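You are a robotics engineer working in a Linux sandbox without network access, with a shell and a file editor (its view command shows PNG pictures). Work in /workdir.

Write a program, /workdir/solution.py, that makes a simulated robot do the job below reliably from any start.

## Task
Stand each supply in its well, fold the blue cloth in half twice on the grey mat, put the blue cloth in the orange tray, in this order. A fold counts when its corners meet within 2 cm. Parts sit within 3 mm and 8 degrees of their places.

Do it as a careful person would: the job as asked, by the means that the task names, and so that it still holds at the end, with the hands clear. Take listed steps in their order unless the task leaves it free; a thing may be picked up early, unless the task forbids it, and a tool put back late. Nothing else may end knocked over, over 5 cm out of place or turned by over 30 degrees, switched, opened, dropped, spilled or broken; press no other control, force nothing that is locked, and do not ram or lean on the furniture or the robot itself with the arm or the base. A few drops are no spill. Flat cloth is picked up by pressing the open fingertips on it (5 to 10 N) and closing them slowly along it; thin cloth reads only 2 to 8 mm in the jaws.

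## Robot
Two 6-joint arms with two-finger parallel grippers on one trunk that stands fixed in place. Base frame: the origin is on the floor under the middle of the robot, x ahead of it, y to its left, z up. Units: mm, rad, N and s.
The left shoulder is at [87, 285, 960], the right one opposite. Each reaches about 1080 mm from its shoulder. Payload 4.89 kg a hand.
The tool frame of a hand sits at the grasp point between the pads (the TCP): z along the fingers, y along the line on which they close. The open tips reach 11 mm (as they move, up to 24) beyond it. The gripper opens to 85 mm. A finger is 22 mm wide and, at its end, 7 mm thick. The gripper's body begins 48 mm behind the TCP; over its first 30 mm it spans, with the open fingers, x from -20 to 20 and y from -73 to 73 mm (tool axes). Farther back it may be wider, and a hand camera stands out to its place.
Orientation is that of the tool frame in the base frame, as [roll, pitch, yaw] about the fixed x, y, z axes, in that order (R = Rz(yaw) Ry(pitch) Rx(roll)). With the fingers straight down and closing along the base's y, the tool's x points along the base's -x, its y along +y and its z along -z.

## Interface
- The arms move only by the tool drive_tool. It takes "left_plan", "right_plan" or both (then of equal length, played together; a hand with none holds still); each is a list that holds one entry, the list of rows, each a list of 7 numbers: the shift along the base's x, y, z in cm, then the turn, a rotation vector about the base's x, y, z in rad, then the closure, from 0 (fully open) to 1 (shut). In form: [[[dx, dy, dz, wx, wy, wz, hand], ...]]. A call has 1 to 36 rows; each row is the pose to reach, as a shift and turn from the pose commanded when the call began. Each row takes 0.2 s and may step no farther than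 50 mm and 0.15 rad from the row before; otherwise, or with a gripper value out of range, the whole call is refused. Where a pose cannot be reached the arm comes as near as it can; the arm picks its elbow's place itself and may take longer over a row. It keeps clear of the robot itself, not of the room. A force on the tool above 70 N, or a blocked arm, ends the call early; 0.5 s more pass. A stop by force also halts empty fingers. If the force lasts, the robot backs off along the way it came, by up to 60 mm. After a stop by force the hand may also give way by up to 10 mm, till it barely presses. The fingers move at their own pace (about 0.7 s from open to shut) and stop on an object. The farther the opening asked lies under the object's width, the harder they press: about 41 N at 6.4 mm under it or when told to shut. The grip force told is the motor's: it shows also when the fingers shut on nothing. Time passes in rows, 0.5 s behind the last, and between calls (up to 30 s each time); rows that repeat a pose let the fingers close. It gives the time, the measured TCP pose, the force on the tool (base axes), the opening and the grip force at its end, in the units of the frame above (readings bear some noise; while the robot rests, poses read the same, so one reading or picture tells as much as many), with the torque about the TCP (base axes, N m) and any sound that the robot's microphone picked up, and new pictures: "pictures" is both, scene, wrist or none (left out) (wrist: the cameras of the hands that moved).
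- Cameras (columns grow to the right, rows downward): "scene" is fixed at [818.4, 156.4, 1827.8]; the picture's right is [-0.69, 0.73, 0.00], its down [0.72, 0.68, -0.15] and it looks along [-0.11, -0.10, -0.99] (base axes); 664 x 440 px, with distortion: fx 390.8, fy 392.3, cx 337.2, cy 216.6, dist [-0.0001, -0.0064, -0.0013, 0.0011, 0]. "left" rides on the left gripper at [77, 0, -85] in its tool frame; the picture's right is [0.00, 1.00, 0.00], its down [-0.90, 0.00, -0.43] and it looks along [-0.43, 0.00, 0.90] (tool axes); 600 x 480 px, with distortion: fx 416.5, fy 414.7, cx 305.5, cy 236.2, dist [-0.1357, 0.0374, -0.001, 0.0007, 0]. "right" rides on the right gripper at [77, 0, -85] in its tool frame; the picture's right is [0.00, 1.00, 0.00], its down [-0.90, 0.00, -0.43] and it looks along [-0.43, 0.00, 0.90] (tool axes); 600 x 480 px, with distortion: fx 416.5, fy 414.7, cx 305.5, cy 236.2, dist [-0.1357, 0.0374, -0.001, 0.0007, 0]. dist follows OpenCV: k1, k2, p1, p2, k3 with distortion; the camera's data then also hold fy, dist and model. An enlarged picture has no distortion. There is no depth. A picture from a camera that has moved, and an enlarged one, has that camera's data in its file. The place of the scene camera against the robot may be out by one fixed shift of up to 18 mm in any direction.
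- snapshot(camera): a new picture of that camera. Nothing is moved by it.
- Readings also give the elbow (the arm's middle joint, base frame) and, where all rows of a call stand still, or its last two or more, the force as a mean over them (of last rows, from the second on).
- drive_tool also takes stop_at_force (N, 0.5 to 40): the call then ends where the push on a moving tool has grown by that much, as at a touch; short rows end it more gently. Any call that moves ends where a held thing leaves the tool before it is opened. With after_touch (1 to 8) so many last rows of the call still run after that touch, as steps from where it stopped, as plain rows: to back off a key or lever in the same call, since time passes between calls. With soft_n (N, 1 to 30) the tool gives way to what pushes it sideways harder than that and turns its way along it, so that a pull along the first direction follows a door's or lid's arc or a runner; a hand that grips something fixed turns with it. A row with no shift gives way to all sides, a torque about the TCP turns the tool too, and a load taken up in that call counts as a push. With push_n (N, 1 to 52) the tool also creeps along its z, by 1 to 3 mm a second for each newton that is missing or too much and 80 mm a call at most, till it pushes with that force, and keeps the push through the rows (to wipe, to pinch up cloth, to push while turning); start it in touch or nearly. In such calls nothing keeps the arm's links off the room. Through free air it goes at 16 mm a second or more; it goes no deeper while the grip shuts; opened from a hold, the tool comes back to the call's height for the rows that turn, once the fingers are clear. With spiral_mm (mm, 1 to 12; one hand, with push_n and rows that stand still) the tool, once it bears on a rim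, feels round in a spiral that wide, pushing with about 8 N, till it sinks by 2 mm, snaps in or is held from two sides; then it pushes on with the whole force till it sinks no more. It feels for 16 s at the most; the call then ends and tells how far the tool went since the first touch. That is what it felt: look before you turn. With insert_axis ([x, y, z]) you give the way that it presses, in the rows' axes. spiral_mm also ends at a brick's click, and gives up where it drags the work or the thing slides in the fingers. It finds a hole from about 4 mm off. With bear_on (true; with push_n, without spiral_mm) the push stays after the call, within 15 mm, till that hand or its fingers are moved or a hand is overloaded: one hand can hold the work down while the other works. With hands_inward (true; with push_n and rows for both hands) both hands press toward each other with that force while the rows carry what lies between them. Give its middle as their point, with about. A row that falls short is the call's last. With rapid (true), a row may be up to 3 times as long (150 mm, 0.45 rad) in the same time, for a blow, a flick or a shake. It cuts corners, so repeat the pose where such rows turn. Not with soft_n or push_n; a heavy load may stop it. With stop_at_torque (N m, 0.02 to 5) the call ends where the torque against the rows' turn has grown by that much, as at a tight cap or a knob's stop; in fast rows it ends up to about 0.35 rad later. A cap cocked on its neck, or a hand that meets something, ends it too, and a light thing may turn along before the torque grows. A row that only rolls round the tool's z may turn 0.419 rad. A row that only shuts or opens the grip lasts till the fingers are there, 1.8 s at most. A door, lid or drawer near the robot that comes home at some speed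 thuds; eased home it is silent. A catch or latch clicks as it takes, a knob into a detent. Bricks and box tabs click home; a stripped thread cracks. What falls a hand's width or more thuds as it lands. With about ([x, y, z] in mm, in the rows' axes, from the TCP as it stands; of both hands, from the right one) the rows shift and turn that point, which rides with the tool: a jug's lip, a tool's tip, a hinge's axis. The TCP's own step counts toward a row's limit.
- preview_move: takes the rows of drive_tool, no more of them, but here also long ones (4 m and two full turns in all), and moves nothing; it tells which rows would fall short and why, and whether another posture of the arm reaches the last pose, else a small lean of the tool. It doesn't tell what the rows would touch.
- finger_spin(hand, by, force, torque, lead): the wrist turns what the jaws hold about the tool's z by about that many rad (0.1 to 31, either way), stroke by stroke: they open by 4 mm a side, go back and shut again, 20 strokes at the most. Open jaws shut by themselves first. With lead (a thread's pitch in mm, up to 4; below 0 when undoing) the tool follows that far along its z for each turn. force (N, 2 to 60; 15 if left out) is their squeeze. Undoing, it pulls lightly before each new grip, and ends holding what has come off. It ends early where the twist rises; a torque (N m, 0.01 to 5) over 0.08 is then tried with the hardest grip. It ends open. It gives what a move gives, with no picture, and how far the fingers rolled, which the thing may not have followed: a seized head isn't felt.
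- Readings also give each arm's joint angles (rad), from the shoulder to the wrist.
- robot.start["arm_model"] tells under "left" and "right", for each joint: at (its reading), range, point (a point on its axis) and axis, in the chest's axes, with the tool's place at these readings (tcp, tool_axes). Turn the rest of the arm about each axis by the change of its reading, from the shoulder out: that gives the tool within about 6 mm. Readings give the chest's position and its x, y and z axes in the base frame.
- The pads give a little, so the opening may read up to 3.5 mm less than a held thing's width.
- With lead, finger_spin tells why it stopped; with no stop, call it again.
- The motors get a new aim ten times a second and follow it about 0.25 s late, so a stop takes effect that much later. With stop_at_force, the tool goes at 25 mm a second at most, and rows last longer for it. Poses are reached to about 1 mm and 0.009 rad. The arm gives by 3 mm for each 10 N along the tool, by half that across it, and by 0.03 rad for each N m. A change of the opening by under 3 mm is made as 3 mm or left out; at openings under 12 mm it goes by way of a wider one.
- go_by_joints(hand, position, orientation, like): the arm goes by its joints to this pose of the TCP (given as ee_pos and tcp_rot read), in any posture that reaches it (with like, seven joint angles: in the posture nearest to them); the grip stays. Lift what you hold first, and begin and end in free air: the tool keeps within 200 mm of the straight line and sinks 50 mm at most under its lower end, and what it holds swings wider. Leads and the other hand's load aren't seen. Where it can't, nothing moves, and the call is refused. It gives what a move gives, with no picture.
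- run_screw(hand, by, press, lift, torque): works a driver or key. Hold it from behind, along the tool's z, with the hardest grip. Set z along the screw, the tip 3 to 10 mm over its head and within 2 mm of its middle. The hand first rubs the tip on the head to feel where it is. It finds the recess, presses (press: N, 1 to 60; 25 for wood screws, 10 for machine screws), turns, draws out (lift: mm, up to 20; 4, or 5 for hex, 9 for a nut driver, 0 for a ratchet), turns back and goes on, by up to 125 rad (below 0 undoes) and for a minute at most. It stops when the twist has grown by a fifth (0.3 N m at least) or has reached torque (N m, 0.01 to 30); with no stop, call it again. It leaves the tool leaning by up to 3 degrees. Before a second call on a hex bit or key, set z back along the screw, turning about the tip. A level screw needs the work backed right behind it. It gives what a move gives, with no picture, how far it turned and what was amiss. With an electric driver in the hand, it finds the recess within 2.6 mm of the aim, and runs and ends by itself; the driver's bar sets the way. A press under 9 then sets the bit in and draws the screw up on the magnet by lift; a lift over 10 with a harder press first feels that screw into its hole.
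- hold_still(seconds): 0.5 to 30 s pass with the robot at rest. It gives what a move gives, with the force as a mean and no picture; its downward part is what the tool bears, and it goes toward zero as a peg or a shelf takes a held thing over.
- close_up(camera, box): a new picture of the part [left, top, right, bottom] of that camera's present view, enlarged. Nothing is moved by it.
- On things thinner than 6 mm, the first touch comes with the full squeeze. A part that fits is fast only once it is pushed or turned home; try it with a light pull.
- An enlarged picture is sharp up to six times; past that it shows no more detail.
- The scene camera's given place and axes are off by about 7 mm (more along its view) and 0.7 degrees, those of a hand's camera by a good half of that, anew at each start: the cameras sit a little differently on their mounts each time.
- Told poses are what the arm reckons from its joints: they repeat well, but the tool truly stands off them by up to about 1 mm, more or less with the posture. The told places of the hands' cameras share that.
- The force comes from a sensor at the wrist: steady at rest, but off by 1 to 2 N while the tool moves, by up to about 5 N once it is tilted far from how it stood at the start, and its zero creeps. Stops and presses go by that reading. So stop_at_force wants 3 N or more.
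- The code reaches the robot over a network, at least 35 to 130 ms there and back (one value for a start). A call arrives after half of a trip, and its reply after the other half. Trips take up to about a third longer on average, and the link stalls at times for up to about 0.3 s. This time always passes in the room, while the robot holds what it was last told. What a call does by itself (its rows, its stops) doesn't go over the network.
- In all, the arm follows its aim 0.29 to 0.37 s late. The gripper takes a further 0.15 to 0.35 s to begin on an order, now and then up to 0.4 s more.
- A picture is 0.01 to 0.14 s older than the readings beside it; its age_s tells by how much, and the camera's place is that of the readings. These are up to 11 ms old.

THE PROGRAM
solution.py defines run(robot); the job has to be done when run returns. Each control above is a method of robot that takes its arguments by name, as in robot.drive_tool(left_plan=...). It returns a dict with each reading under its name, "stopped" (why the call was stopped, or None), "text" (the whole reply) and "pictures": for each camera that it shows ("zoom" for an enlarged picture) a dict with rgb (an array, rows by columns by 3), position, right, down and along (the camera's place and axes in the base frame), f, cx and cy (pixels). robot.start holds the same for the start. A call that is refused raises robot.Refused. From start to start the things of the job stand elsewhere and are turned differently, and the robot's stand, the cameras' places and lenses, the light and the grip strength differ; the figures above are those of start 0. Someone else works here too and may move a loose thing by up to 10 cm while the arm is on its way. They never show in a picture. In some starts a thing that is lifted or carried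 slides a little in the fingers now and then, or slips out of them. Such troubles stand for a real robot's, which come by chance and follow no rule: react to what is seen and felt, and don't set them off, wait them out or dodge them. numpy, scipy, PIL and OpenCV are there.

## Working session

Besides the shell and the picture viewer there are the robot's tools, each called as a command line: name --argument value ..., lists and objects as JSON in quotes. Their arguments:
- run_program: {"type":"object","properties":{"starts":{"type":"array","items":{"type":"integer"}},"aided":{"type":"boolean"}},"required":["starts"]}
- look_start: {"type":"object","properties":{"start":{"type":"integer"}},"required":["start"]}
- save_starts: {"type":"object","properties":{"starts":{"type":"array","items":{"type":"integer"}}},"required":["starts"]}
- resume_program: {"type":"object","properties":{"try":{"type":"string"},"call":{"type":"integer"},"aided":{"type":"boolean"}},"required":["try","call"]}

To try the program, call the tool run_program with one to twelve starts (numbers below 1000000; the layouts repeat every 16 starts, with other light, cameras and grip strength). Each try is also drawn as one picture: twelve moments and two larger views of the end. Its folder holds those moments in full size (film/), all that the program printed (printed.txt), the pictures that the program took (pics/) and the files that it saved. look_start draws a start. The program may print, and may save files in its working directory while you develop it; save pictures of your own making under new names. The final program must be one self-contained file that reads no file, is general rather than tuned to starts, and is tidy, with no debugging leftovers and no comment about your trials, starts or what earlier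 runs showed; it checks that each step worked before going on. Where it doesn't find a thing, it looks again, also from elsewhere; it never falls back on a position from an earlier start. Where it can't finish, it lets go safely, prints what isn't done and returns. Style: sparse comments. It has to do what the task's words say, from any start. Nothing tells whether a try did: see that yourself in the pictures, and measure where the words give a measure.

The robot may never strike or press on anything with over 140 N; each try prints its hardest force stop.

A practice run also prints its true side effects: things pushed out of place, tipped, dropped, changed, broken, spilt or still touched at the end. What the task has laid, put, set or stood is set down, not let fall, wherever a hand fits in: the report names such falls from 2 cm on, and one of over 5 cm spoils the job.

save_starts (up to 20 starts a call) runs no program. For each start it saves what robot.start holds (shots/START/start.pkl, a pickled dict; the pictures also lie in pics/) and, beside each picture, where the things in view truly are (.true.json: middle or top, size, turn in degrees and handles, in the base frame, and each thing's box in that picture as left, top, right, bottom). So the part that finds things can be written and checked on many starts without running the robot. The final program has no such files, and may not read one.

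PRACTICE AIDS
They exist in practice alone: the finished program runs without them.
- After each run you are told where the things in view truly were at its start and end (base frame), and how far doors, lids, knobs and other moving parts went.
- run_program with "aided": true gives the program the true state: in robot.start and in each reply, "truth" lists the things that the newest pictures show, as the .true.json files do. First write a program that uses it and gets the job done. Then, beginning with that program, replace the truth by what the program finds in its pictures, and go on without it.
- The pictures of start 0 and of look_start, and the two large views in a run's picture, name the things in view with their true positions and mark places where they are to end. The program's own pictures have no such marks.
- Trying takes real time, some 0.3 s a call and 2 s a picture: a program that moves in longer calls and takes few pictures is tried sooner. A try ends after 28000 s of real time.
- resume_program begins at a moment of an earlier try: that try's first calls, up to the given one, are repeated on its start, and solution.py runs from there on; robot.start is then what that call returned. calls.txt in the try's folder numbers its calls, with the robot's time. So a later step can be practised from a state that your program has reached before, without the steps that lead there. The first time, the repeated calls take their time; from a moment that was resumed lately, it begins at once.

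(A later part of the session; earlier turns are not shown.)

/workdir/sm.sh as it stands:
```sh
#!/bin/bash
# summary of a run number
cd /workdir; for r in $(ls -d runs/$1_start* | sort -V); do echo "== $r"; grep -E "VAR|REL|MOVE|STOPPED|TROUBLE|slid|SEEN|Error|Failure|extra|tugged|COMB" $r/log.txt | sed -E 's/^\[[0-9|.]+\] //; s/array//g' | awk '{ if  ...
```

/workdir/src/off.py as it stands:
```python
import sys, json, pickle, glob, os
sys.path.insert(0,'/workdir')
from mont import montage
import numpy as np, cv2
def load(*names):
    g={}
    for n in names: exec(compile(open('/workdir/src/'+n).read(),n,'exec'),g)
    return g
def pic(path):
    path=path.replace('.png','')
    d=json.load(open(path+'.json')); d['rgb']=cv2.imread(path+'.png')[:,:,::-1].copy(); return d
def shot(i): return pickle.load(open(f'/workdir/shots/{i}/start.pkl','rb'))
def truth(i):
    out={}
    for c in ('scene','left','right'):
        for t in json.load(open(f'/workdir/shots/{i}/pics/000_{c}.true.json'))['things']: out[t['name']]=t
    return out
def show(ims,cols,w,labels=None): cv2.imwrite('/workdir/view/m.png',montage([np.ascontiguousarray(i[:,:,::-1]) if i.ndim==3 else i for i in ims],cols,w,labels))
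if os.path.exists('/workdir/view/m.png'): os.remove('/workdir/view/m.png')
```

```bash
cd /workdir && ./sm.sh 036 | cut -c1-260; grep -h -B1 "TT:" runs/036_start*/log.txt | cut -c1-700
```

```text
== runs/036_start0
(0.31) S TT TT TT (0.31) S e-8 (0.69) S e4 (0.92) TUG (0.97) slide REL edge 122 -128 6|-129 -121 -9|-118 133 -18|124 116 1  0.95 gaps 252 243 244 254 355 347
(0.95) (0.5) REL F1 -7 -128 4|7 -121 2|4 129 10|-3 119 0  0.5 gaps 16 16 247 250 257 240
slide REL edge 128 -12 3|120 4 2|-130 8 4|-119 -0 -7  0.5 gaps 18 17 247 250 259 239
(0.5) (0.25) REL F2 2 -11 2|-5 6 2|9 7 12|-6 -3 14  0.25 gaps 18 18 16 17 22 15
slide REL edge 7 10 0|-1 -7 -3|-12 2 2|6 -4 8  0.26 gaps 19 21 16 16 21 13
(0.26) REL TRAY -5 38 5|4 -11 2|9 -15 2|-8 -11 12  0.27 gaps 50 20 49 6 55 16

== runs/036_start1
(0.3) S e-5 (0.91) TUG (0.96) TUG (0.99) slide REL edge 123 133 0|123 -119 0|-126 -130 4|-120 117 -26  0.95 gaps 252 249 245 249 362 340
(0.95) (0.52) REL F1 4 128 0|-4 -123 0|-3 -131 3|2 126 12  0.52 gaps 250 256 12 9 258 248
slide REL edge 128 3 0|-121 -3 -10|-131 -3 -7|125 3 11  0.51 gaps 249 257 11 10 259 247
(0.51) (0.26) REL F2 -2 0 0|-5 -1 11|10 2 9|-3 -2 2  0.26 gaps 12 16 3 16 15 9
slide REL edge 2 -0 -9|3 6 3|-6 -9 0|2 4 -4  0.27 gaps 13 16 6 18 15 7
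(0.27) REL TRAY 2 -0 2|-7 -6 11|5 10 9|0 -4 5  0.27 gaps 15 15 5 20 13 10

== runs/036_start2
(0.3) S e-11 (0.67) S e-4 (0.79) COMB
slide (0.96) TUG (0.99) TUG (1.0) slide REL edge -122 139 -6|131 106 2|110 -132 4|-119 -114 -31  0.93 gaps 255 232 254 239 356 334
(0.93) (0.58) REL F1 64 80 12|65 88 0|25 -159 0|-153 -9 -1  0.58 gaps 14 233 234 251 243 238

== runs/036_start3
(0.3) S e-8 (0.9) TUG (0.98) TUG (0.99) slide REL edge -124 -130 -19|-119 124 -19|118 126 15|124 -121 0  0.96 gaps 254 248 249 239 354 346
(0.96) TT TT TT 
== runs/036_start6
(0.3) S e-3 (0.82) COMB
slide (0.96) TUG (1.0) slide REL edge -117 122 -34|112 128 0|127 -119 0|-122 -131 -11  0.93 gaps 232 250 254 248 345 349
(0.93) TT TT TT 
== runs/036_start7
(0.32) S e0 (0.96) TUG (0.99) TUG (1.0) slide REL edge 125 127 0|123 -124 0|-124 -127 -16|-123 124 -21  0.97 gaps 251 251 249 248 357 349
(0.97) (0.52) REL F1 4 124 0|1 -127 0|5 -125 7|-10 128 5  0.52 gaps 251 253 15 8 249 255
slide REL edge 123 -7 0|-124 2 -18|-125 -1 -11|126 6 5  0.51 gaps 247 253 14 8 248 251
(0.51) (0.27) REL F2 -2 -4 0|-0 -1 6|1 -5 1|2 9 3  0.27 gaps 7 14 14 6 3 11
slide REL edge -0 4 -16|-0 1 -4|-3 3 -12|4 -8 -7  0.27 gaps 12 14 16 9 5 10
(0.27) REL TRAY 4 -1 2|-3 -6 10|2 -4 4|-3 10 5  0.27 gaps 12 15 14 8 4 17

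== runs/036_start8
(0.36) S e-3 (0.87) TUG (0.92) TUG (0.95) TUG (0.94) TUG (0.95) TUG (0.95) slide REL edge -131 123 -21|117 124 0|123 -120 0|-109 -127 3  0.94 gaps 249 232 252 244 352 338
(0.94) (0.49) REL F1 6 123 8|4 121 0|2 -129 0|-12 -116 30  0.49 gaps 8 35 242 250 252 240
slide REL edge -126 10 -12|-111 8 -20|126 -3 0|112 -15 27  0.48 gaps 17 33 242 238 253 229
(0.48) (0.26) REL F2 8 2 13|-2 -4 25|-1 10 0|-5 -8 12  0.26 gaps 17 22 16 29 18 14
slide REL edge -7 1 8|3 -0 19|-4 -4 -4|9 4 9  0.27 gaps 15 20 16 24 13 12
(0.27) REL TRAY 8 -1 7|-8 3 21|6 4 2|-6 -5 7  0.28 gaps 22 16 15 24 7 16

== runs/036_start10
(0.33) S e-11 (0.87) TUG (0.98) TUG (1.0) slide REL edge 125 128 0|118 -124 0|-126 -125 -21|-117 121 -29  0.93 gaps 252 246 244 245 357 341
(0.93) (0.48) REL F1 1 128 0|-9 -126 0|7 -123 7|2 122 18  0.48 gaps 254 245 19 18 251 249
slide REL edge -124 4 -14|126 -12 0|123 4 8|-124 4 15  0.49 gaps 251 247 29 18 248 251
(0.49) (0.26) REL F2 -2 -0 15|-0 -12 0|2 3 5|0 10 3  0.26 gaps 19 8 16 16 11 22
slide REL edge -1 -3 8|10 9 -11|-2 1 -12|-7 -6 -9  0.27 gaps 25 9 18 15 20 23
(0.27) REL TRAY -6 3 12|-1 -7 2|4 -3 7|4 7 5  0.27 gaps 15 10 12 8 12 15

== runs/036_start11
(0.34) S e-7 (0.87) TUG (0.91) TUG (1.0) TUG (1.0) slide REL edge -122 126 -27|121 128 0|126 -123 0|-124 -131 -9  0.97 gaps 245 250 258 251 352 357
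(0.97) (0.51) REL F1 -3 126 10|-0 125 0|4 -126 0|-0 -125 6  0.51 gaps 10 7 251 251 252 250
slide REL edge -127 -1 -15|-118 1 -22|123 2 0|121 -2 6  0.48 gaps 12 7 249 242 250 241
(0.48) (0.27) REL F2 1 0 9|-10 3 9|4 0 0|5 -3 2  0.27 gaps 11 4 9 17 9 18
slide REL edge -2 0 -6|3 -9 0|-0 3 -19|-1 5 -10  0.27 gaps 13 9 6 23 13 18
(0.27) REL TRAY 1 -1 6|-8 10 11|6 -3 2|1 -6 4  0.27 gaps 15 5 5 21 7 20

== runs/036_start12
(0.34) S e-10 (0.93) TUG (1.0) slide REL edge -124 132 -15|126 120 0|125 -129 5|-127 -124 -14  0.99 gaps 251 253 256 249 361 352
(0.99) (0.51) REL F1 11 127 5|3 127 0|-6 -127 2|-8 -127 4  0.51 gaps 9 3 254 253 254 253
slide REL edge -129 7 -10|-118 -0 -19|124 -3 3|124 -4 4  0.51 gaps 16 1 254 243 254 243
(0.51) (0.27) REL F2 4 5 3|1 -3 9|-3 -0 1|-1 -1 2  0.27 gaps 11 2 9 9 10 8
slide REL edge -6 -1 -3|2 2 3|2 -2 -5|2 0 -4  0.28 gaps 10 2 8 9 8 7
(0.28) REL TRAY 4 -1 6|-3 1 8|1 1 2|-1 -1 4  0.28 gaps 7 4 5 7 5 5

== runs/036_start14
(0.33) S e-10 (0.74) S e-6 (0.7) S e-2 (0.75) S e-11 (0.89) COMB
slide (0.97) TUG (0.99) slide REL edge -114 115 -34|107 135 0|128 -115 9|-121 -134 -11  0.94 gaps 224 250 250 251 337 353
(0.94) 
== runs/036_start15
(0.34) S e-5 (0.93) TUG (0.97) TUG (0.98) TUG (0.99) slide REL edge 126 129 0|124 -124 0|-131 -129 -10|-118 124 -19  0.96 gaps 253 253 245 255 364 348
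(0.96) (0.52) REL F1 -1 127 0|-2 -126 0|9 -128 3|-5 128 11  0.52 gaps 253 257 12 12 255 254
slide REL edge -123 7 -20|123 -11 0|125 -0 3|-125 5 -17  0.48 gaps 247 251 4 12 249 249
(0.48) (0.26) REL F2 5 -1 6|-7 -5 0|-4 5 1|7 1 1  0.26 gaps 14 12 6 10 12 15
slide REL edge -5 3 -1|11 -1 -14|-0 -7 -11|-6 4 -10  0.28 gaps 20 12 9 12 15 18
(0.28) REL TRAY -1 -5 8|-3 4 2|2 7 3|2 -5 4  0.28 gaps 12 12 5 5 13 12

[88] TRAVEL TROUBLE {'left': array([764.267,  -5.599, 815.715,  -0.338,   0.17 ,  -0.06 ]), 'right': array([852.145, -66.177, 815.715,   3.105,  -0.18 ,   0.007])}
[88|5.6] TT: L(661.3 80.2 1031.1;-0.38 0.37 -0.15) F(0.8 -0.1 0.9) w85.2 R(812.1 -133.1 1076.3;1.18 0.06 0.14) F(-0.3 0.2 0.0) w85.2 ('841 119 757|834 20 743|895 -69 765|726 4 743', 0.31, 808.0)
[184] TRAVEL TROUBLE {'left': array([764.267,  -5.599, 815.715,  -0.338,   0.17 ,  -0.06 ]), 'right': array([852.145, -66.177, 815.715,   3.105,  -0.18 ,   0.007])}
[184|38.2] TT: L(639.6 124.6 1055.2;-0.38 0.37 -0.15) F(0.6 -0.5 0.2) w85.2 R(775.1 -166.1 1100.7;1.18 0.06 0.14) F(-0.1 0.6 0.0) w85.2 ('841 119 757|834 20 743|895 -69 765|726 4 743', 0.31, 808.0)
[254] TRAVEL TROUBLE {'left': array([764.267,  -5.599, 815.715,  -0.338,   0.17 ,  -0.06 ]), 'right': array([852.145, -66.177, 815.715,   3.105,  -0.18 ,   0.007])}
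[254|70.4] TT: L(617.2 168.8 1080.5;-0.38 0.37 -0.15) F(0.0 -0.3 0.3) w85.2 R(737.5 -199.4 1125.9;1.18 0.06 0.15) F(-0.1 0.0 -0.2) w85.2 ('841 119 757|834 20 743|895 -69 765|726 4 743', 0.31, 808.0)
--
[202] TRAVEL TROUBLE {'left': array([559.587, 109.339, 743.88 ,  -1.575,   1.421,  -0.007]), 'right': array([559.039, -94.093, 743.88 ,  -1.557,   1.421,   0.019])}
[202|123.2] TT: L(564.3 108.4 762.8;-1.50 1.34 -0.02) F(2.8 0.6 1.1) w75.2 R(565.0 -94.8 753.6;-1.47 1.38 0.03) F(-3.2 -0.4 2.4) w75.2 left hand out of reach, approached as far as the arm can: row 29 (row 29: the arm would meet the other arm; short by 12.0 mm and 0.052 rad) ('584 -123 724|590 131 724|827 132 758|832 -115 743', 0.96, 758.0)
[205] TRAVEL TROUBLE {'left': array([559.587, 109.339, 743.88 ,  -1.575,   1.421,  -0.007]), 'right': array([559.039, -94.093, 743.88 ,  -1.557,   1.421,   0.019])}
[205|126.6] TT: L(552.8 150.5 782.4;-1.51 1.35 -0.02) F(2.4 -0.7 0.0) w75.2 R(554.6 -136.5 774.1;-1.48 1.38 0.02) F(-2.3 0.2 2.1) w75.2 left hand out of reach, approached as far as the arm can: row 2 (row 2: the arm would meet the other arm; short by 12.0 mm and 0.017 rad) right hand out of reach, approached as far as the arm can: row 2 (row 2: the arm would meet the other arm; short by 11.0 mm and 0.017 rad) stops so far: 1 stopped in row 2 (left hand): the arm was blocked (arm near the other arm); the commanded pose is now the measured one ('584 -123 724|590 131 724|827 132 758|832 -115 743', 0.96, 758.0)
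[208] TRAVEL TROUBLE {'left': array([559.587, 109.339, 743.88 ,  -1.575,   1.421,  -0.007]), 'right': array([559.039, -94.093, 743.88 ,  -1.557,   1.421,   0.019])}
[208|131.5] TT: L(559.7 109.5 796.8;-1.58 1.42 -0.00) F(3.3 0.8 0.9) w75.2 R(559.3 -93.6 793.2;-1.56 1.42 0.01) F(-3.2 -0.3 2.3) w75.2 left hand out of reach, approached as far as the arm can: row 8 (row 8: the arm would meet the other arm; short by 15.0 mm and 0.0 rad) right hand out of reach, approached as far as the arm can: row 8 (row 8: the arm would meet the other arm; short by 12.0 mm and 0.0 rad) stops so far: 1 ('584 -123 724|590 131 724|827 132 758|832 -115 743', 0.96, 758.0)
--
[213] TRAVEL TROUBLE {'left': array([553.675,  40.129, 744.316,  -1.707,   1.404,  -0.24 ]), 'right': array([ 553.747, -158.616,  744.316,   -1.701,    1.406,   -0.231])}
[213|127.6] TT: L(561.8 42.8 760.2;-1.67 1.33 -0.24) F(3.6 5.3 -0.6) w75.2 R(562.1 -158.3 760.7;-1.57 1.33 -0.22) F(2.7 -3.2 -6.1) w75.2 left hand out of reach, approached as far as the arm can: row 27 (row 27: the arm would meet the other arm; short by 7.0 mm and 0.035 rad) right hand out of reach, approached as far as the arm can: row 27 (row 27: the arm would meet the other arm; short by 7.0 mm and 0.052 rad) ('589 70 709|818 77 743|834 -170 743|585 -183 732', 0.93, 753.0)
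[215] TRAVEL TROUBLE {'left': array([553.675,  40.129, 744.316,  -1.707,   1.404,  -0.24 ]), 'right': array([ 553.747, -158.616,  744.316,   -1.701,    1.406,   -0.231])}
[215|130.9] TT: L(551.8 85.4 780.4;-1.67 1.34 -0.24) F(3.6 4.3 -0.8) w75.2 R(549.0 -200.8 780.4;-1.58 1.34 -0.21) F(3.0 -3.6 -6.3) w75.2 left hand out of reach, approached as far as the arm can: row 2 (row 2: the arm would meet the other arm; short by 13.0 mm and 0.017 rad) right hand out of reach, approached as far as the arm can: row 2 (row 2: the arm would meet the other arm; short by 12.0 mm and 0.035 rad) stops so far: 1 stopped in row 2 (left hand): the arm was blocked (arm near the other arm); the commanded pose is now the measured one ('589 70 709|818 77 743|834 -170 743|585 -183 732', 0.93, 753.0)
[219] TRAVEL TROUBLE {'left': array([553.675,  40.129, 744.316,  -1.707,   1.404,  -0.24 ]), 'right': array([ 553.747, -158.616,  744.316,   -1.701,    1.406,   -0.231])}
[219|136.5] TT: L(553.7 41.2 801.7;-1.71 1.40 -0.25) F(3.1 4.8 -0.4) w75.2 R(554.2 -159.1 794.4;-1.71 1.40 -0.24) F(2.5 -3.5 -6.4) w75.2 left hand out of reach, approached as far as the arm can: row 8 (row 8: the arm would meet the other arm; short by 20.0 mm and 0.0 rad) right hand out of reach, approached as far as the arm can: row 8 (row 8: the arm would meet the other arm; short by 12.0 mm and 0.0 rad) stops so far: 1 ('589 70 709|818 77 743|834 -170 743|585 -183 732', 0.93, 753.0)
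```

```bash
cd /workdir && python3 kv.py 4 420 '036_start*/k*_tray.pkl' && cat kv.py seq.py
```

```text
# show views saved in keep() pickles: kv.py COLS W glob...
import sys; sys.path.insert(0,'/workdir/src')
from off import *
ims=[];lab=[]
for pat in sys.argv[3:]:
    pat,*sel=pat.split('@')
    for f in sorted(glob.glob('/workdir/runs/'+pat))[:int(sel[1]) if len(sel)>1 else None]:
        d=pickle.load(open(f,'rb')); vs=d[0] if isinstance(d,tuple) else d
        for i,v in enumerate(vs):
            if sel and sel[0] and str(i) not in sel[0]: continue
            ims.append(v[0]['rgb'][::-1,::-1] if v[0]['down'][2]>.3 else v[0]['rgb']); lab.append(f.split('start')[1][:-4])
show(ims,int(sys.argv[1]),int(sys.argv[2]),lab)
# rectified scene close-ups of runs, one row per run:  seq.py W half run...
import sys; sys.path.insert(0,'/workdir/src')
from off import *
g=load('a_base.py'); globals().update(g)
W=int(sys.argv[1]); rows=[]
for r in sys.argv[2:]:
    r,*sl=r.split(':')
    s=int(r.split('start')[1].split('_')[0])%16; mid=np.array(truth(s)['grey mat']['top'][:2] if s!=9 else [865,-50.]); row=[]
    for f in sorted(glob.glob(f'/workdir/runs/{r}/pics/*zoom*.png')):
        p=pic(f)
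        if p['position'][2]>1400:
            v=View(p,'scene'); G=Grid(mid,195,390/W,np.pi/2-np.pi/4*(s==4))
            if not v.shows(at(mid,744),60): continue
            im=v.sample(at(G.points,744)); im=np.clip(im*(105/np.median(im.mean(-1))),0,255).astype(np.uint8)[:,::-1]
            row.append((im,f"{r.split('start')[1]}:{os.path.basename(f)[:3]}"))
    if sl: row=row[int(sl[0] or 0):int(sl[1]) if len(sl)>1 and sl[1] else None]
    rows.append(row)
n=min(max(map(len,rows)),2000//W); ims=[];lab=[]
for row in rows:
    row+= [(np.zeros_like(row[0][0]),'')]*(-len(row)%n)
    ims+=[a for a,b in row]; lab+=[b for a,b in row]
show(ims,n,W,lab)
```

View /workdir/view/m.png

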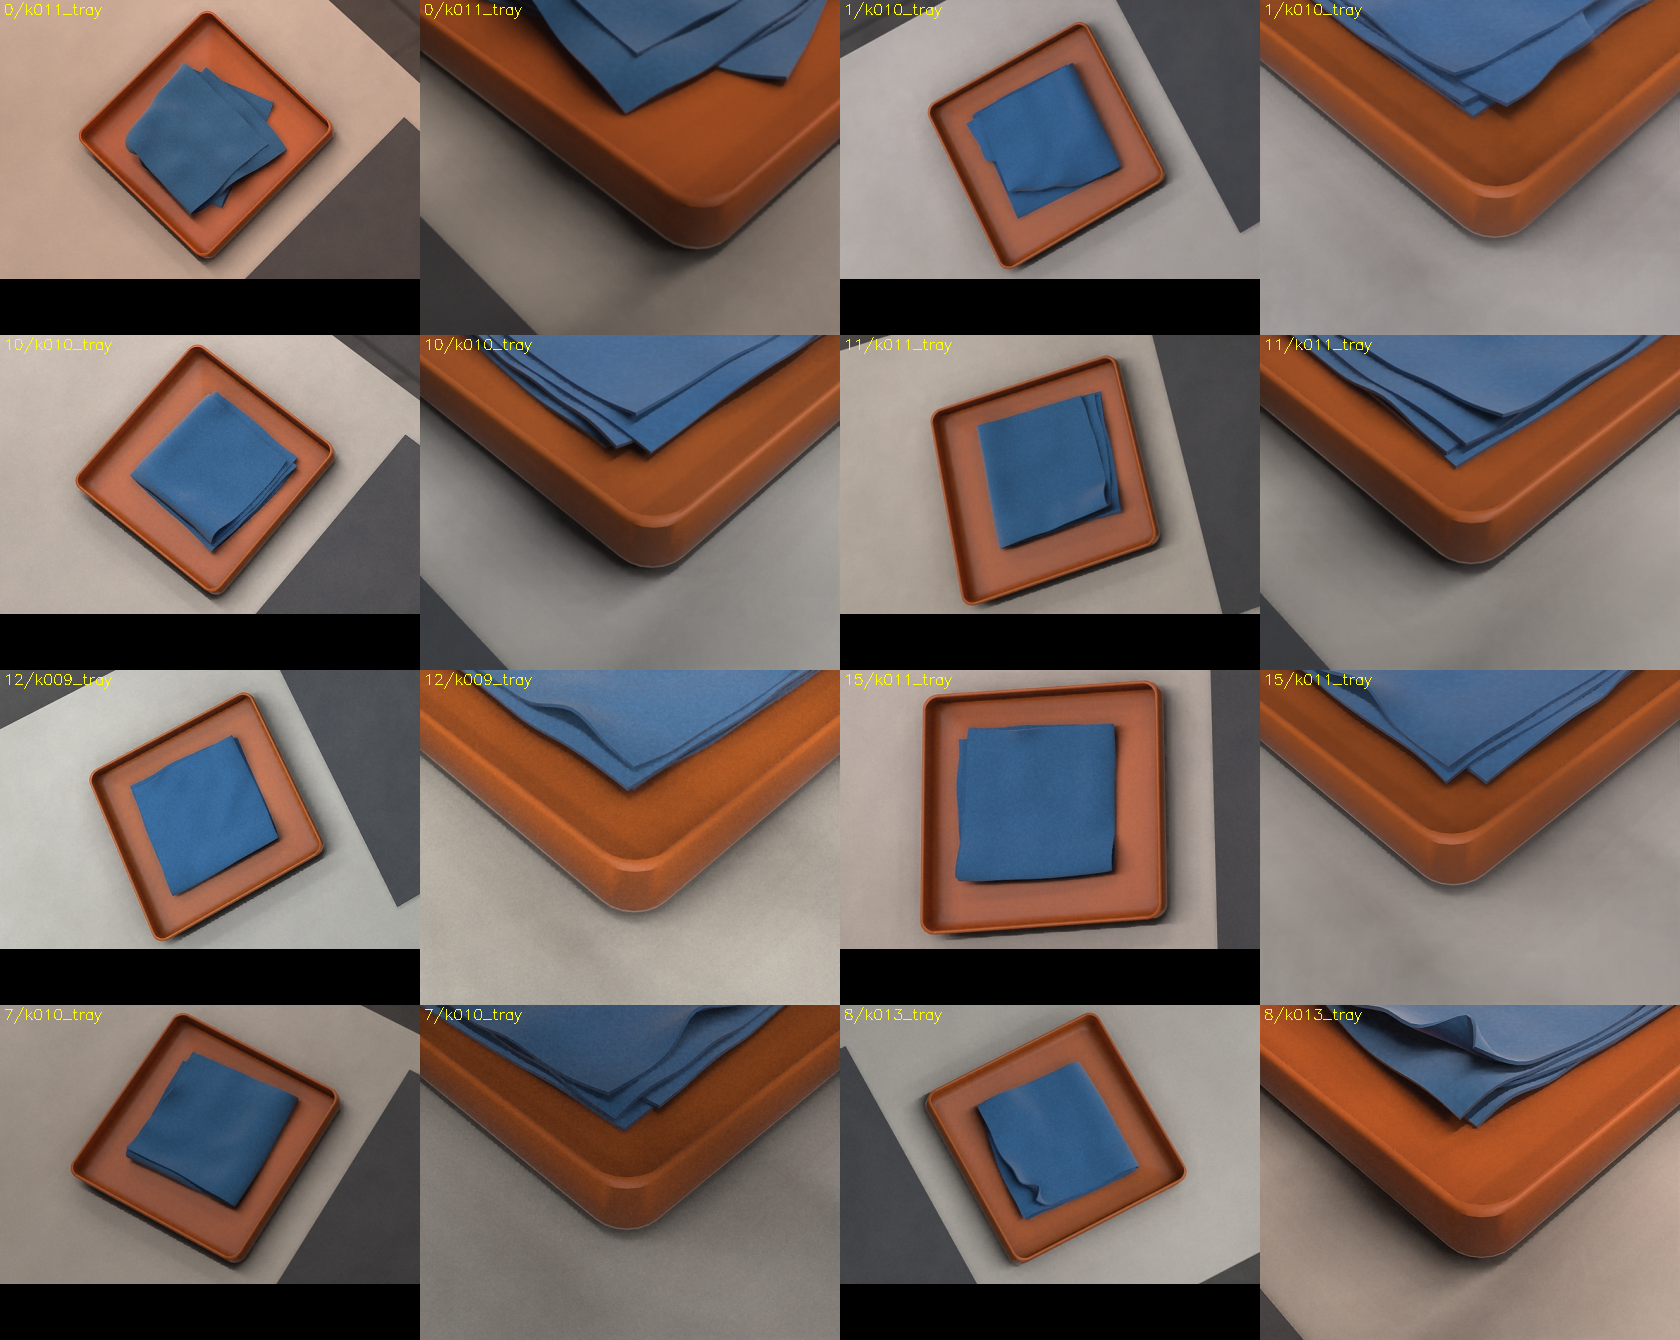

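```bash
cd /workdir && python3 seq.py 250 036_start2:-3 036_start3:-2 036_start6:-2 036_start14:-2 036_start0:-7 036_start10:-7 036_start11:-7; grep -h -E "overhang|foldplan|flat pinch|laid" runs/036_start{0,2,10,11,14}/log.txt | cut -c1-260
```

```text
[549] overhang [21.015 20.83 ] [ 630.  130.  630. -118.  879. -123.  882.  125.]
[550] foldplan 0.9
[562|248.0] flat pinch: L(647.4 103.7 742.7;-1.59 1.42 -0.03) F(0.7 -2.5 -0.8) w8.7 R(647.5 -94.0 742.3;-1.59 1.42 -0.03) F(0.3 0.4 4.2) w1.6 ('877 -129 748|623 -117 745|631 125 749|879 118 744', 0.94, 753.0)
[576|253.7] laid: L(865.1 98.6 758.9;-1.59 -0.03 0.00) F(-0.3 0.5 1.1) w2.8 R(862.5 -97.7 757.7;-1.59 -0.03 0.00) F(-0.3 0.6 0.3) w1.6 ('878 -128 748|862 -122 780|866 121 778|882 118 744', 0.45, 780.0)
[621] overhang [19.902 25.273] [631. 109. 626.  -5. 880. -15. 888. 109.]
[622] foldplan 0.5
[629|292.3] flat pinch: L(645.2 82.5 742.6;-1.77 1.39 -0.32) F(1.6 -2.9 1.1) w2.5 ('884 89 746|876 105 745|627 109 746|636 100 743', 0.5, 759.0)
[651|298.4] laid: L(869.7 83.3 760.5;-1.57 -0.02 -0.22) F(-1.6 0.5 0.6) w2.5 ('893 88 745|886 105 745|871 109 777|869 100 770', 0.25, 789.0)
[723|345.1] flat pinch: R(648.1 46.9 743.5;-1.57 1.42 0.00) F(0.5 0.6 6.9) w2.8 ('639 72 741|634 56 744|621 64 747|640 60 744', 0.26, 788.0)
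[763|360.3] laid: R(812.9 -277.2 758.4;-2.35 0.48 -0.47) F(1.5 -0.9 2.4) w2.5 ('777 -295 749|813 -264 768|814 -254 778|819 -265 764', 0.26, 788.0)
[302] overhang [10.937 32.15 ] [ 589.  136.  566. -117.  818. -139.  843.  100.]
[302] foldplan 1.0
[311|185.0] flat pinch: L(593.4 109.1 742.2;-1.52 1.42 0.11) F(-0.1 -0.2 -0.5) w1.6 R(593.5 -93.7 742.5;1.65 1.26 0.18) F(1.0 0.9 -0.3) w0.0 ('591 134 743|844 100 745|821 -138 747|591 -118 712', 0.95, 754.0)
[328|191.1] laid: L(831.2 75.1 760.5;-1.71 0.01 0.22) F(-0.3 0.4 0.4) w1.6 R(795.0 -111.5 760.0;1.45 -0.31 0.25) F(0.1 -0.4 0.1) w0.0 ('835 98 767|851 102 743|809 -145 743|632 7 742', 0.58, 769.0)
[180] overhang [24.226 25.941] [ 575.   62.  573. -186.  821. -188.  825.   68.]
[181] foldplan 0.9
[190|113.4] flat pinch: L(594.4 37.2 741.9;-1.56 1.42 0.02) F(-0.4 -0.5 -0.4) w8.5 R(595.7 -160.9 742.3;-1.58 1.27 -0.01) F(0.2 1.0 -3.3) w11.5 stopped in row 5 (right hand): the held thing left the tool; the commanded pose is now the measured one ('827 69 743
[205|119.1] laid: L(804.2 41.1 759.4;-1.55 -0.03 -0.00) F(-0.5 -0.4 0.0) w2.0 R(799.6 -161.6 760.0;-1.58 -0.33 0.00) F(-0.7 0.0 1.1) w2.3 ('832 70 743|821 -184 743|807 -177 783|793 62 751', 0.47, 783.0)
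[247] overhang [24.417 28.129] [ 575.   -2.  571. -108.  825. -119.  828.   -4.]
[247] foldplan 0.45
[256|157.5] flat pinch: L(594.2 -28.2 742.8;-1.58 1.43 -0.02) F(-1.3 -1.3 0.1) w2.3 ('574 4 740|828 -11 743|825 5 751|581 10 757', 0.49, 759.0)
[273|163.2] laid: L(804.5 -29.9 758.3;-1.58 -0.02 0.00) F(-0.6 0.6 0.3) w2.3 ('803 3 780|837 -13 743|838 2 750|810 12 774', 0.27, 781.0)
[349|208.2] flat pinch: R(594.9 -57.4 744.4;-1.57 1.42 0.00) F(0.8 1.5 -1.2) w4.0 ('569 -52 750|578 -39 746|565 -48 748|561 -56 749', 0.27, 770.0)
[405|223.3] laid: R(759.8 -381.4 760.3;-2.35 0.48 -0.47) F(0.7 0.4 1.4) w4.0 ('752 -368 782|764 -360 774|754 -361 784|746 -367 786', 0.25, 786.0)
[204] overhang [24.877 22.79 ] [ 574.  -31.  575. -283.  829. -275.  824.  -22.]
[205] foldplan 1.15
[220|155.0] flat pinch: L(591.6 -56.2 742.6;-1.73 1.40 -0.27) F(0.1 -0.2 -1.4) w11.5 R(592.9 -256.1 744.0;-1.68 1.11 -0.24) F(-0.4 -0.5 -0.2) w2.0 ('577 -34 738|825 -26 743|830 -277 743|583 -281 747', 0.97, 751.0)
[235|160.8] laid: L(803.0 -48.9 760.0;-1.54 -0.02 -0.22) F(-1.2 -0.6 0.8) w9.2 R(811.0 -249.5 760.5;-1.51 -0.32 -0.23) F(-0.4 0.3 2.2) w2.0 ('802 -31 778|826 -26 743|830 -277 743|818 -274 770', 0.51, 778.0)
[281] overhang [27.874 28.21 ] [ 571.  -44.  570. -169.  824. -164.  824.  -43.]
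[281] foldplan 0.45
[292|200.2] flat pinch: R(594.9 -70.2 742.4;-1.56 1.42 0.01) F(-1.3 -0.1 -2.2) w2.5 ('588 -40 747|592 -41 741|827 -42 743|825 -46 749', 0.48, 765.0)
[313|205.8] laid: R(800.0 -69.0 759.8;-1.57 -0.03 0.00) F(-0.6 -0.7 3.7) w2.5 ('809 -40 766|800 -40 764|828 -42 743|828 -45 747', 0.26, 783.0)
[387|249.7] flat pinch: R(595.4 -106.2 743.9;-1.58 1.42 -0.00) F(-0.8 -1.4 0.8) w4.5 ('564 -105 749|569 -115 749|562 -103 747|565 -100 748', 0.27, 769.0)
[444|264.8] laid: R(760.1 -430.8 759.4;-2.36 0.48 -0.48) F(0.9 -1.3 1.7) w4.5 ('748 -416 784|743 -427 781|747 -412 785|751 -412 784', 0.25, 785.0)
[475] overhang [35.131 14.116] [ 569.  119.  589. -130.  837. -104.  822.  142.]
[475] foldplan 1.05
[503|270.4] flat pinch: L(598.6 96.3 743.0;-1.49 1.42 0.11) F(-4.6 -1.1 -0.9) w0.0 R(598.6 -103.0 742.3;-1.47 1.27 0.13) F(-1.3 -6.0 0.8) w1.9 ('596 121 737|818 139 743|838 -111 752|587 -130 746', 0.92, 765.0)
[508|272.0] laid: L(608.3 96.9 772.4;-1.48 1.23 0.11) F(-0.3 -0.2 -1.1) w0.0 R(607.6 -101.7 772.3;-1.47 1.09 0.12) F(-0.3 -4.8 1.2) w1.9 stopped in row 4 (left hand): the held thing left the tool; the commanded pose is now the measured one ('585 122 762|818 13
```

View /workdir/view/m.png

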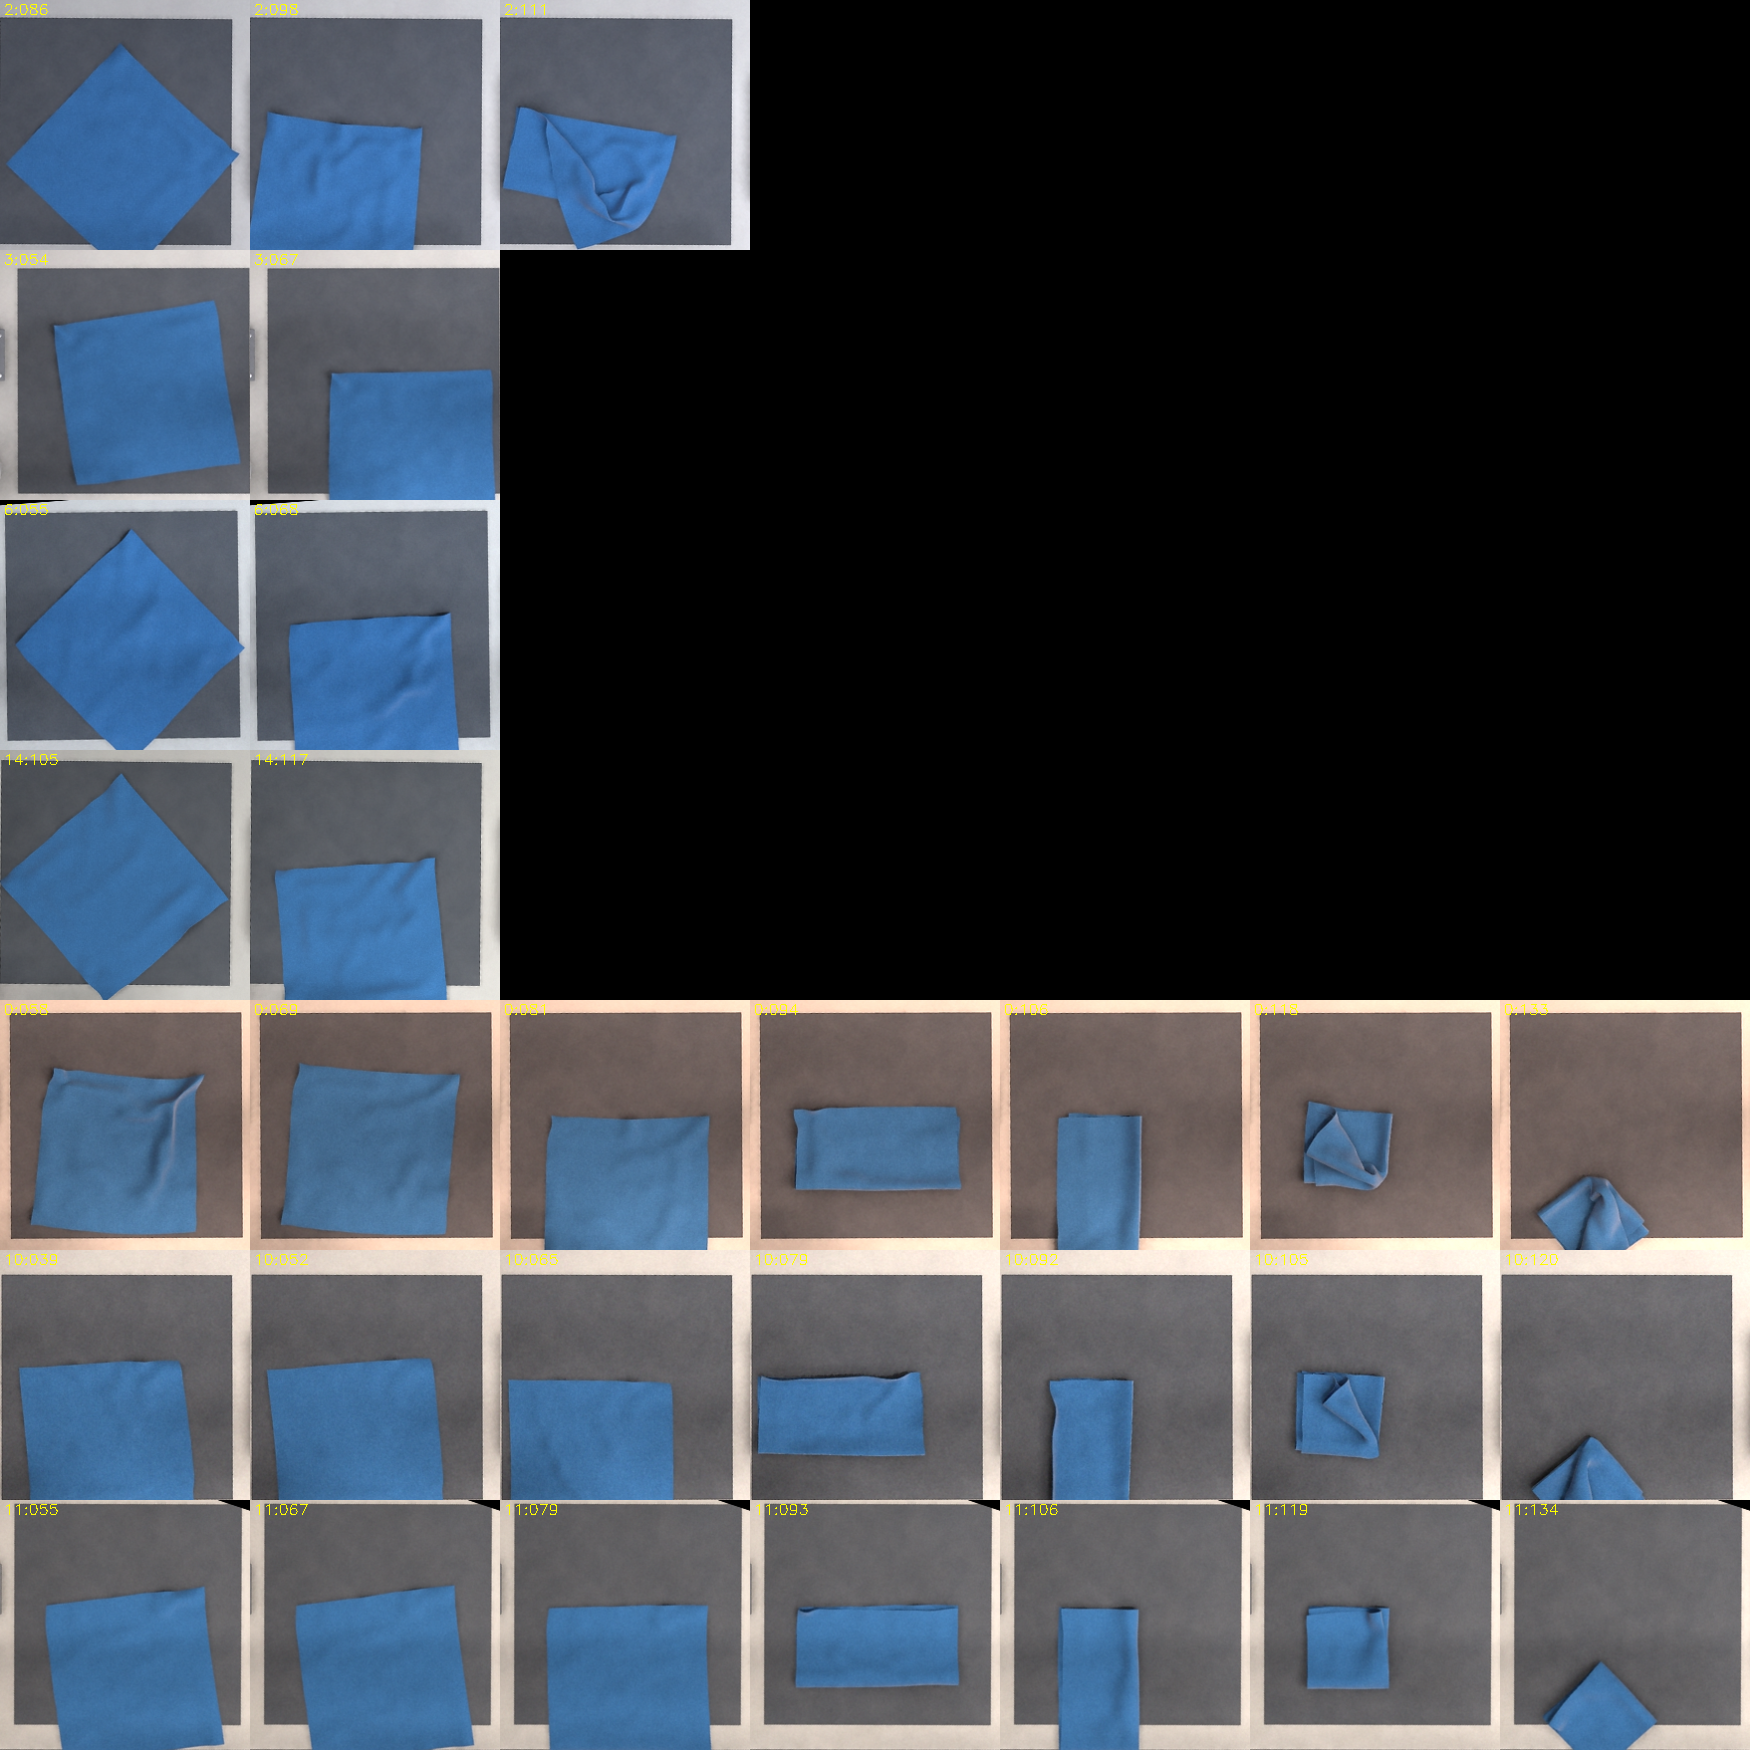

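```bash
cd /workdir && cat /tmp/t3.py /tmp/t4.py src/off.py ed.py lg.py
```

```text
import sys; sys.path.insert(0,'/workdir/src')
from off import *
import time
g=load('a_base.py','b_plan.py','c_room.py','d_see.py','e_cloth.py','dbg.py'); globals().update(g)
class R: pass
def play(self,poses,openings,**o):
    for h in poses: self.aim[h]=poses[h][-1]
Body.play=play; Body.width=lambda s,h:3; Body.look=lambda *a:None
g.update(rep=lambda *a:None,rel=lambda *a:None,peek=lambda *a:None,SHEET_AXIS=0,BLIND=True)
def rect(c,an,s):
    o=evenly(np.vstack([np.linspace(c+turned(np.multiply(a,s)/2,an),c+turned(np.multiply(b_,s)/2,an),300) for a,b_ in (((1,1),(-1,1)),((-1,1),(-1,-1)),((-1,-1),(1,-1)),((1,-1),(1,1)))]))
    return Shape(c,an,np.array(s,float),1,o)
for s in map(int,sys.argv[1:]):
    r=R(); r.start=shot(s); b=Body(r); be=load_bench(b,sorted(glob.glob(f'/workdir/runs/*_start{s}/bench.pkl'))[-1])
    be.plan.things=np.array([[*be.middle+turned([30,y],be.angle),790,45] for y in (230,280,330,380,430)])
    C=Cloth(be); print('\nstart',s,be.middle.round(),end=' '); tray=be.middle+turned([-15,-320],be.angle); g['find_tray']=lambda *a:(tray,be.angle)
    t=[time.time()]; last=[0]
    def nt(*a):
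        if a[0]=='shove': last[0]=a[2][-1][0]; a=(f'shove{turned(last[0]-be.middle,-be.angle).round()}',a[1])
        if a[0][0]=='T': print(a,b.aim)
        if a[0] in('plan','overhang','corners','extra','MOVE') or a[0]=='plan' and a[1]==np.inf: return
        print(f'[{time.time()-t[0]:.0f}s',a[0],np.round(a[1],2) if a[0][0].islower() else '',end='] '); t[0]=time.time()
    g['note']=nt
    vs,wh,near,z,*_=pickle.load(open(sorted(glob.glob(f'/workdir/runs/02[89]_start{s}/k001_look.pkl')+glob.glob(f'/workdir/runs/033_start{s}/k001_look.pkl'))[-1],'rb'))
    S=Sight([View(*x) for x in vs],wh,near,z); C.open_further(S,S.shape(),0); be.stand_back()
    class L:
        def shape(s): be.stand_back(); return rect(last[0],be.angle,size)
    C.look=L; size=(252,252)
    C.fold(quadrangle(rect(be.middle-20*be.forward,be.angle+.2,size))); size=(252,126); C.open_side=be.forward
    C.fold(quadrangle(rect(last[0]+63*be.forward,be.angle+np.pi/2,size)))
    C.stow(quadrangle(rect(last[0]+63*be.forward,be.angle,(126,126)))); be.plan.park()
import sys; sys.path.insert(0,'/workdir/src')
from off import *
g=load('a_base.py','b_plan.py','c_room.py','d_see.py','e_cloth.py','dbg.py'); globals().update(g)
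class R: pass
r=R(); r.start=shot(4); b=Body(r); be=load_bench(b,'/workdir/runs/033_start4/bench.pkl')
E=FromTheEdge(be)
for aside in (0,45,90):
  for pull in (0,58):
    for h,s in (('left',100),('right',-100)):
        w=list(E.ways(h,E.fold_paths(be.place(-26,aside+s),be.place(226,aside+s),pull)))
        print(aside,pull,h,len(w),[(round(c,2),p[1][3:].round(1),p[-4][4:].round(1)) for c,p in w[:1]])
import sys, json, pickle, glob, os
sys.path.insert(0,'/workdir')
from mont import montage
import numpy as np, cv2
def load(*names):
    g={}
    for n in names: exec(compile(open('/workdir/src/'+n).read(),n,'exec'),g)
    return g
def pic(path):
    path=path.replace('.png','')
    d=json.load(open(path+'.json')); d['rgb']=cv2.imread(path+'.png')[:,:,::-1].copy(); return d
def shot(i): return pickle.load(open(f'/workdir/shots/{i}/start.pkl','rb'))
def truth(i):
    out={}
    for c in ('scene','left','right'):
        for t in json.load(open(f'/workdir/shots/{i}/pics/000_{c}.true.json'))['things']: out[t['name']]=t
    return out
def show(ims,cols,w,labels=None): cv2.imwrite('/workdir/view/m.png',montage([np.ascontiguousarray(i[:,:,::-1]) if i.ndim==3 else i for i in ims],cols,w,labels))
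if os.path.exists('/workdir/view/m.png'): os.remove('/workdir/view/m.png')
def sub(f,a,b,n=1):
    s=open('/workdir/src/'+f).read(); assert a in s,(f,a); open('/workdir/src/'+f,'w').write(s.replace(a,b,n))
def span(f,a,b,new):
    s=open('/workdir/src/'+f).read(); i=s.index(a); j=s.index(b,i+1) if b else len(s); open('/workdir/src/'+f,'w').write(s[:i]+new+s[j:])
import sys,re
pat=sys.argv[1]
for r in sys.argv[2:]:
    print('==',r); st=[]
    for l in open(f'/workdir/runs/{r}/log.txt'):
        l=l.rstrip()
        if 'stretch' in l: st.append(l.split()[-1]); continue
        if st and 'stretch' in pat: print('  stretch',' '.join(st))
        st=[]
        if re.search(pat+'|Error|Traceback|File ',l):
            l=re.sub(r'np.float64|array|\.0\b|\'','',l); l=re.sub(r'^\[\d+\|?','[',l); l=re.sub(r'\s+',' ',l); l=re.sub(r'(\d{2,})\.\d*',r'\1',l)
            print(l[:260])
```

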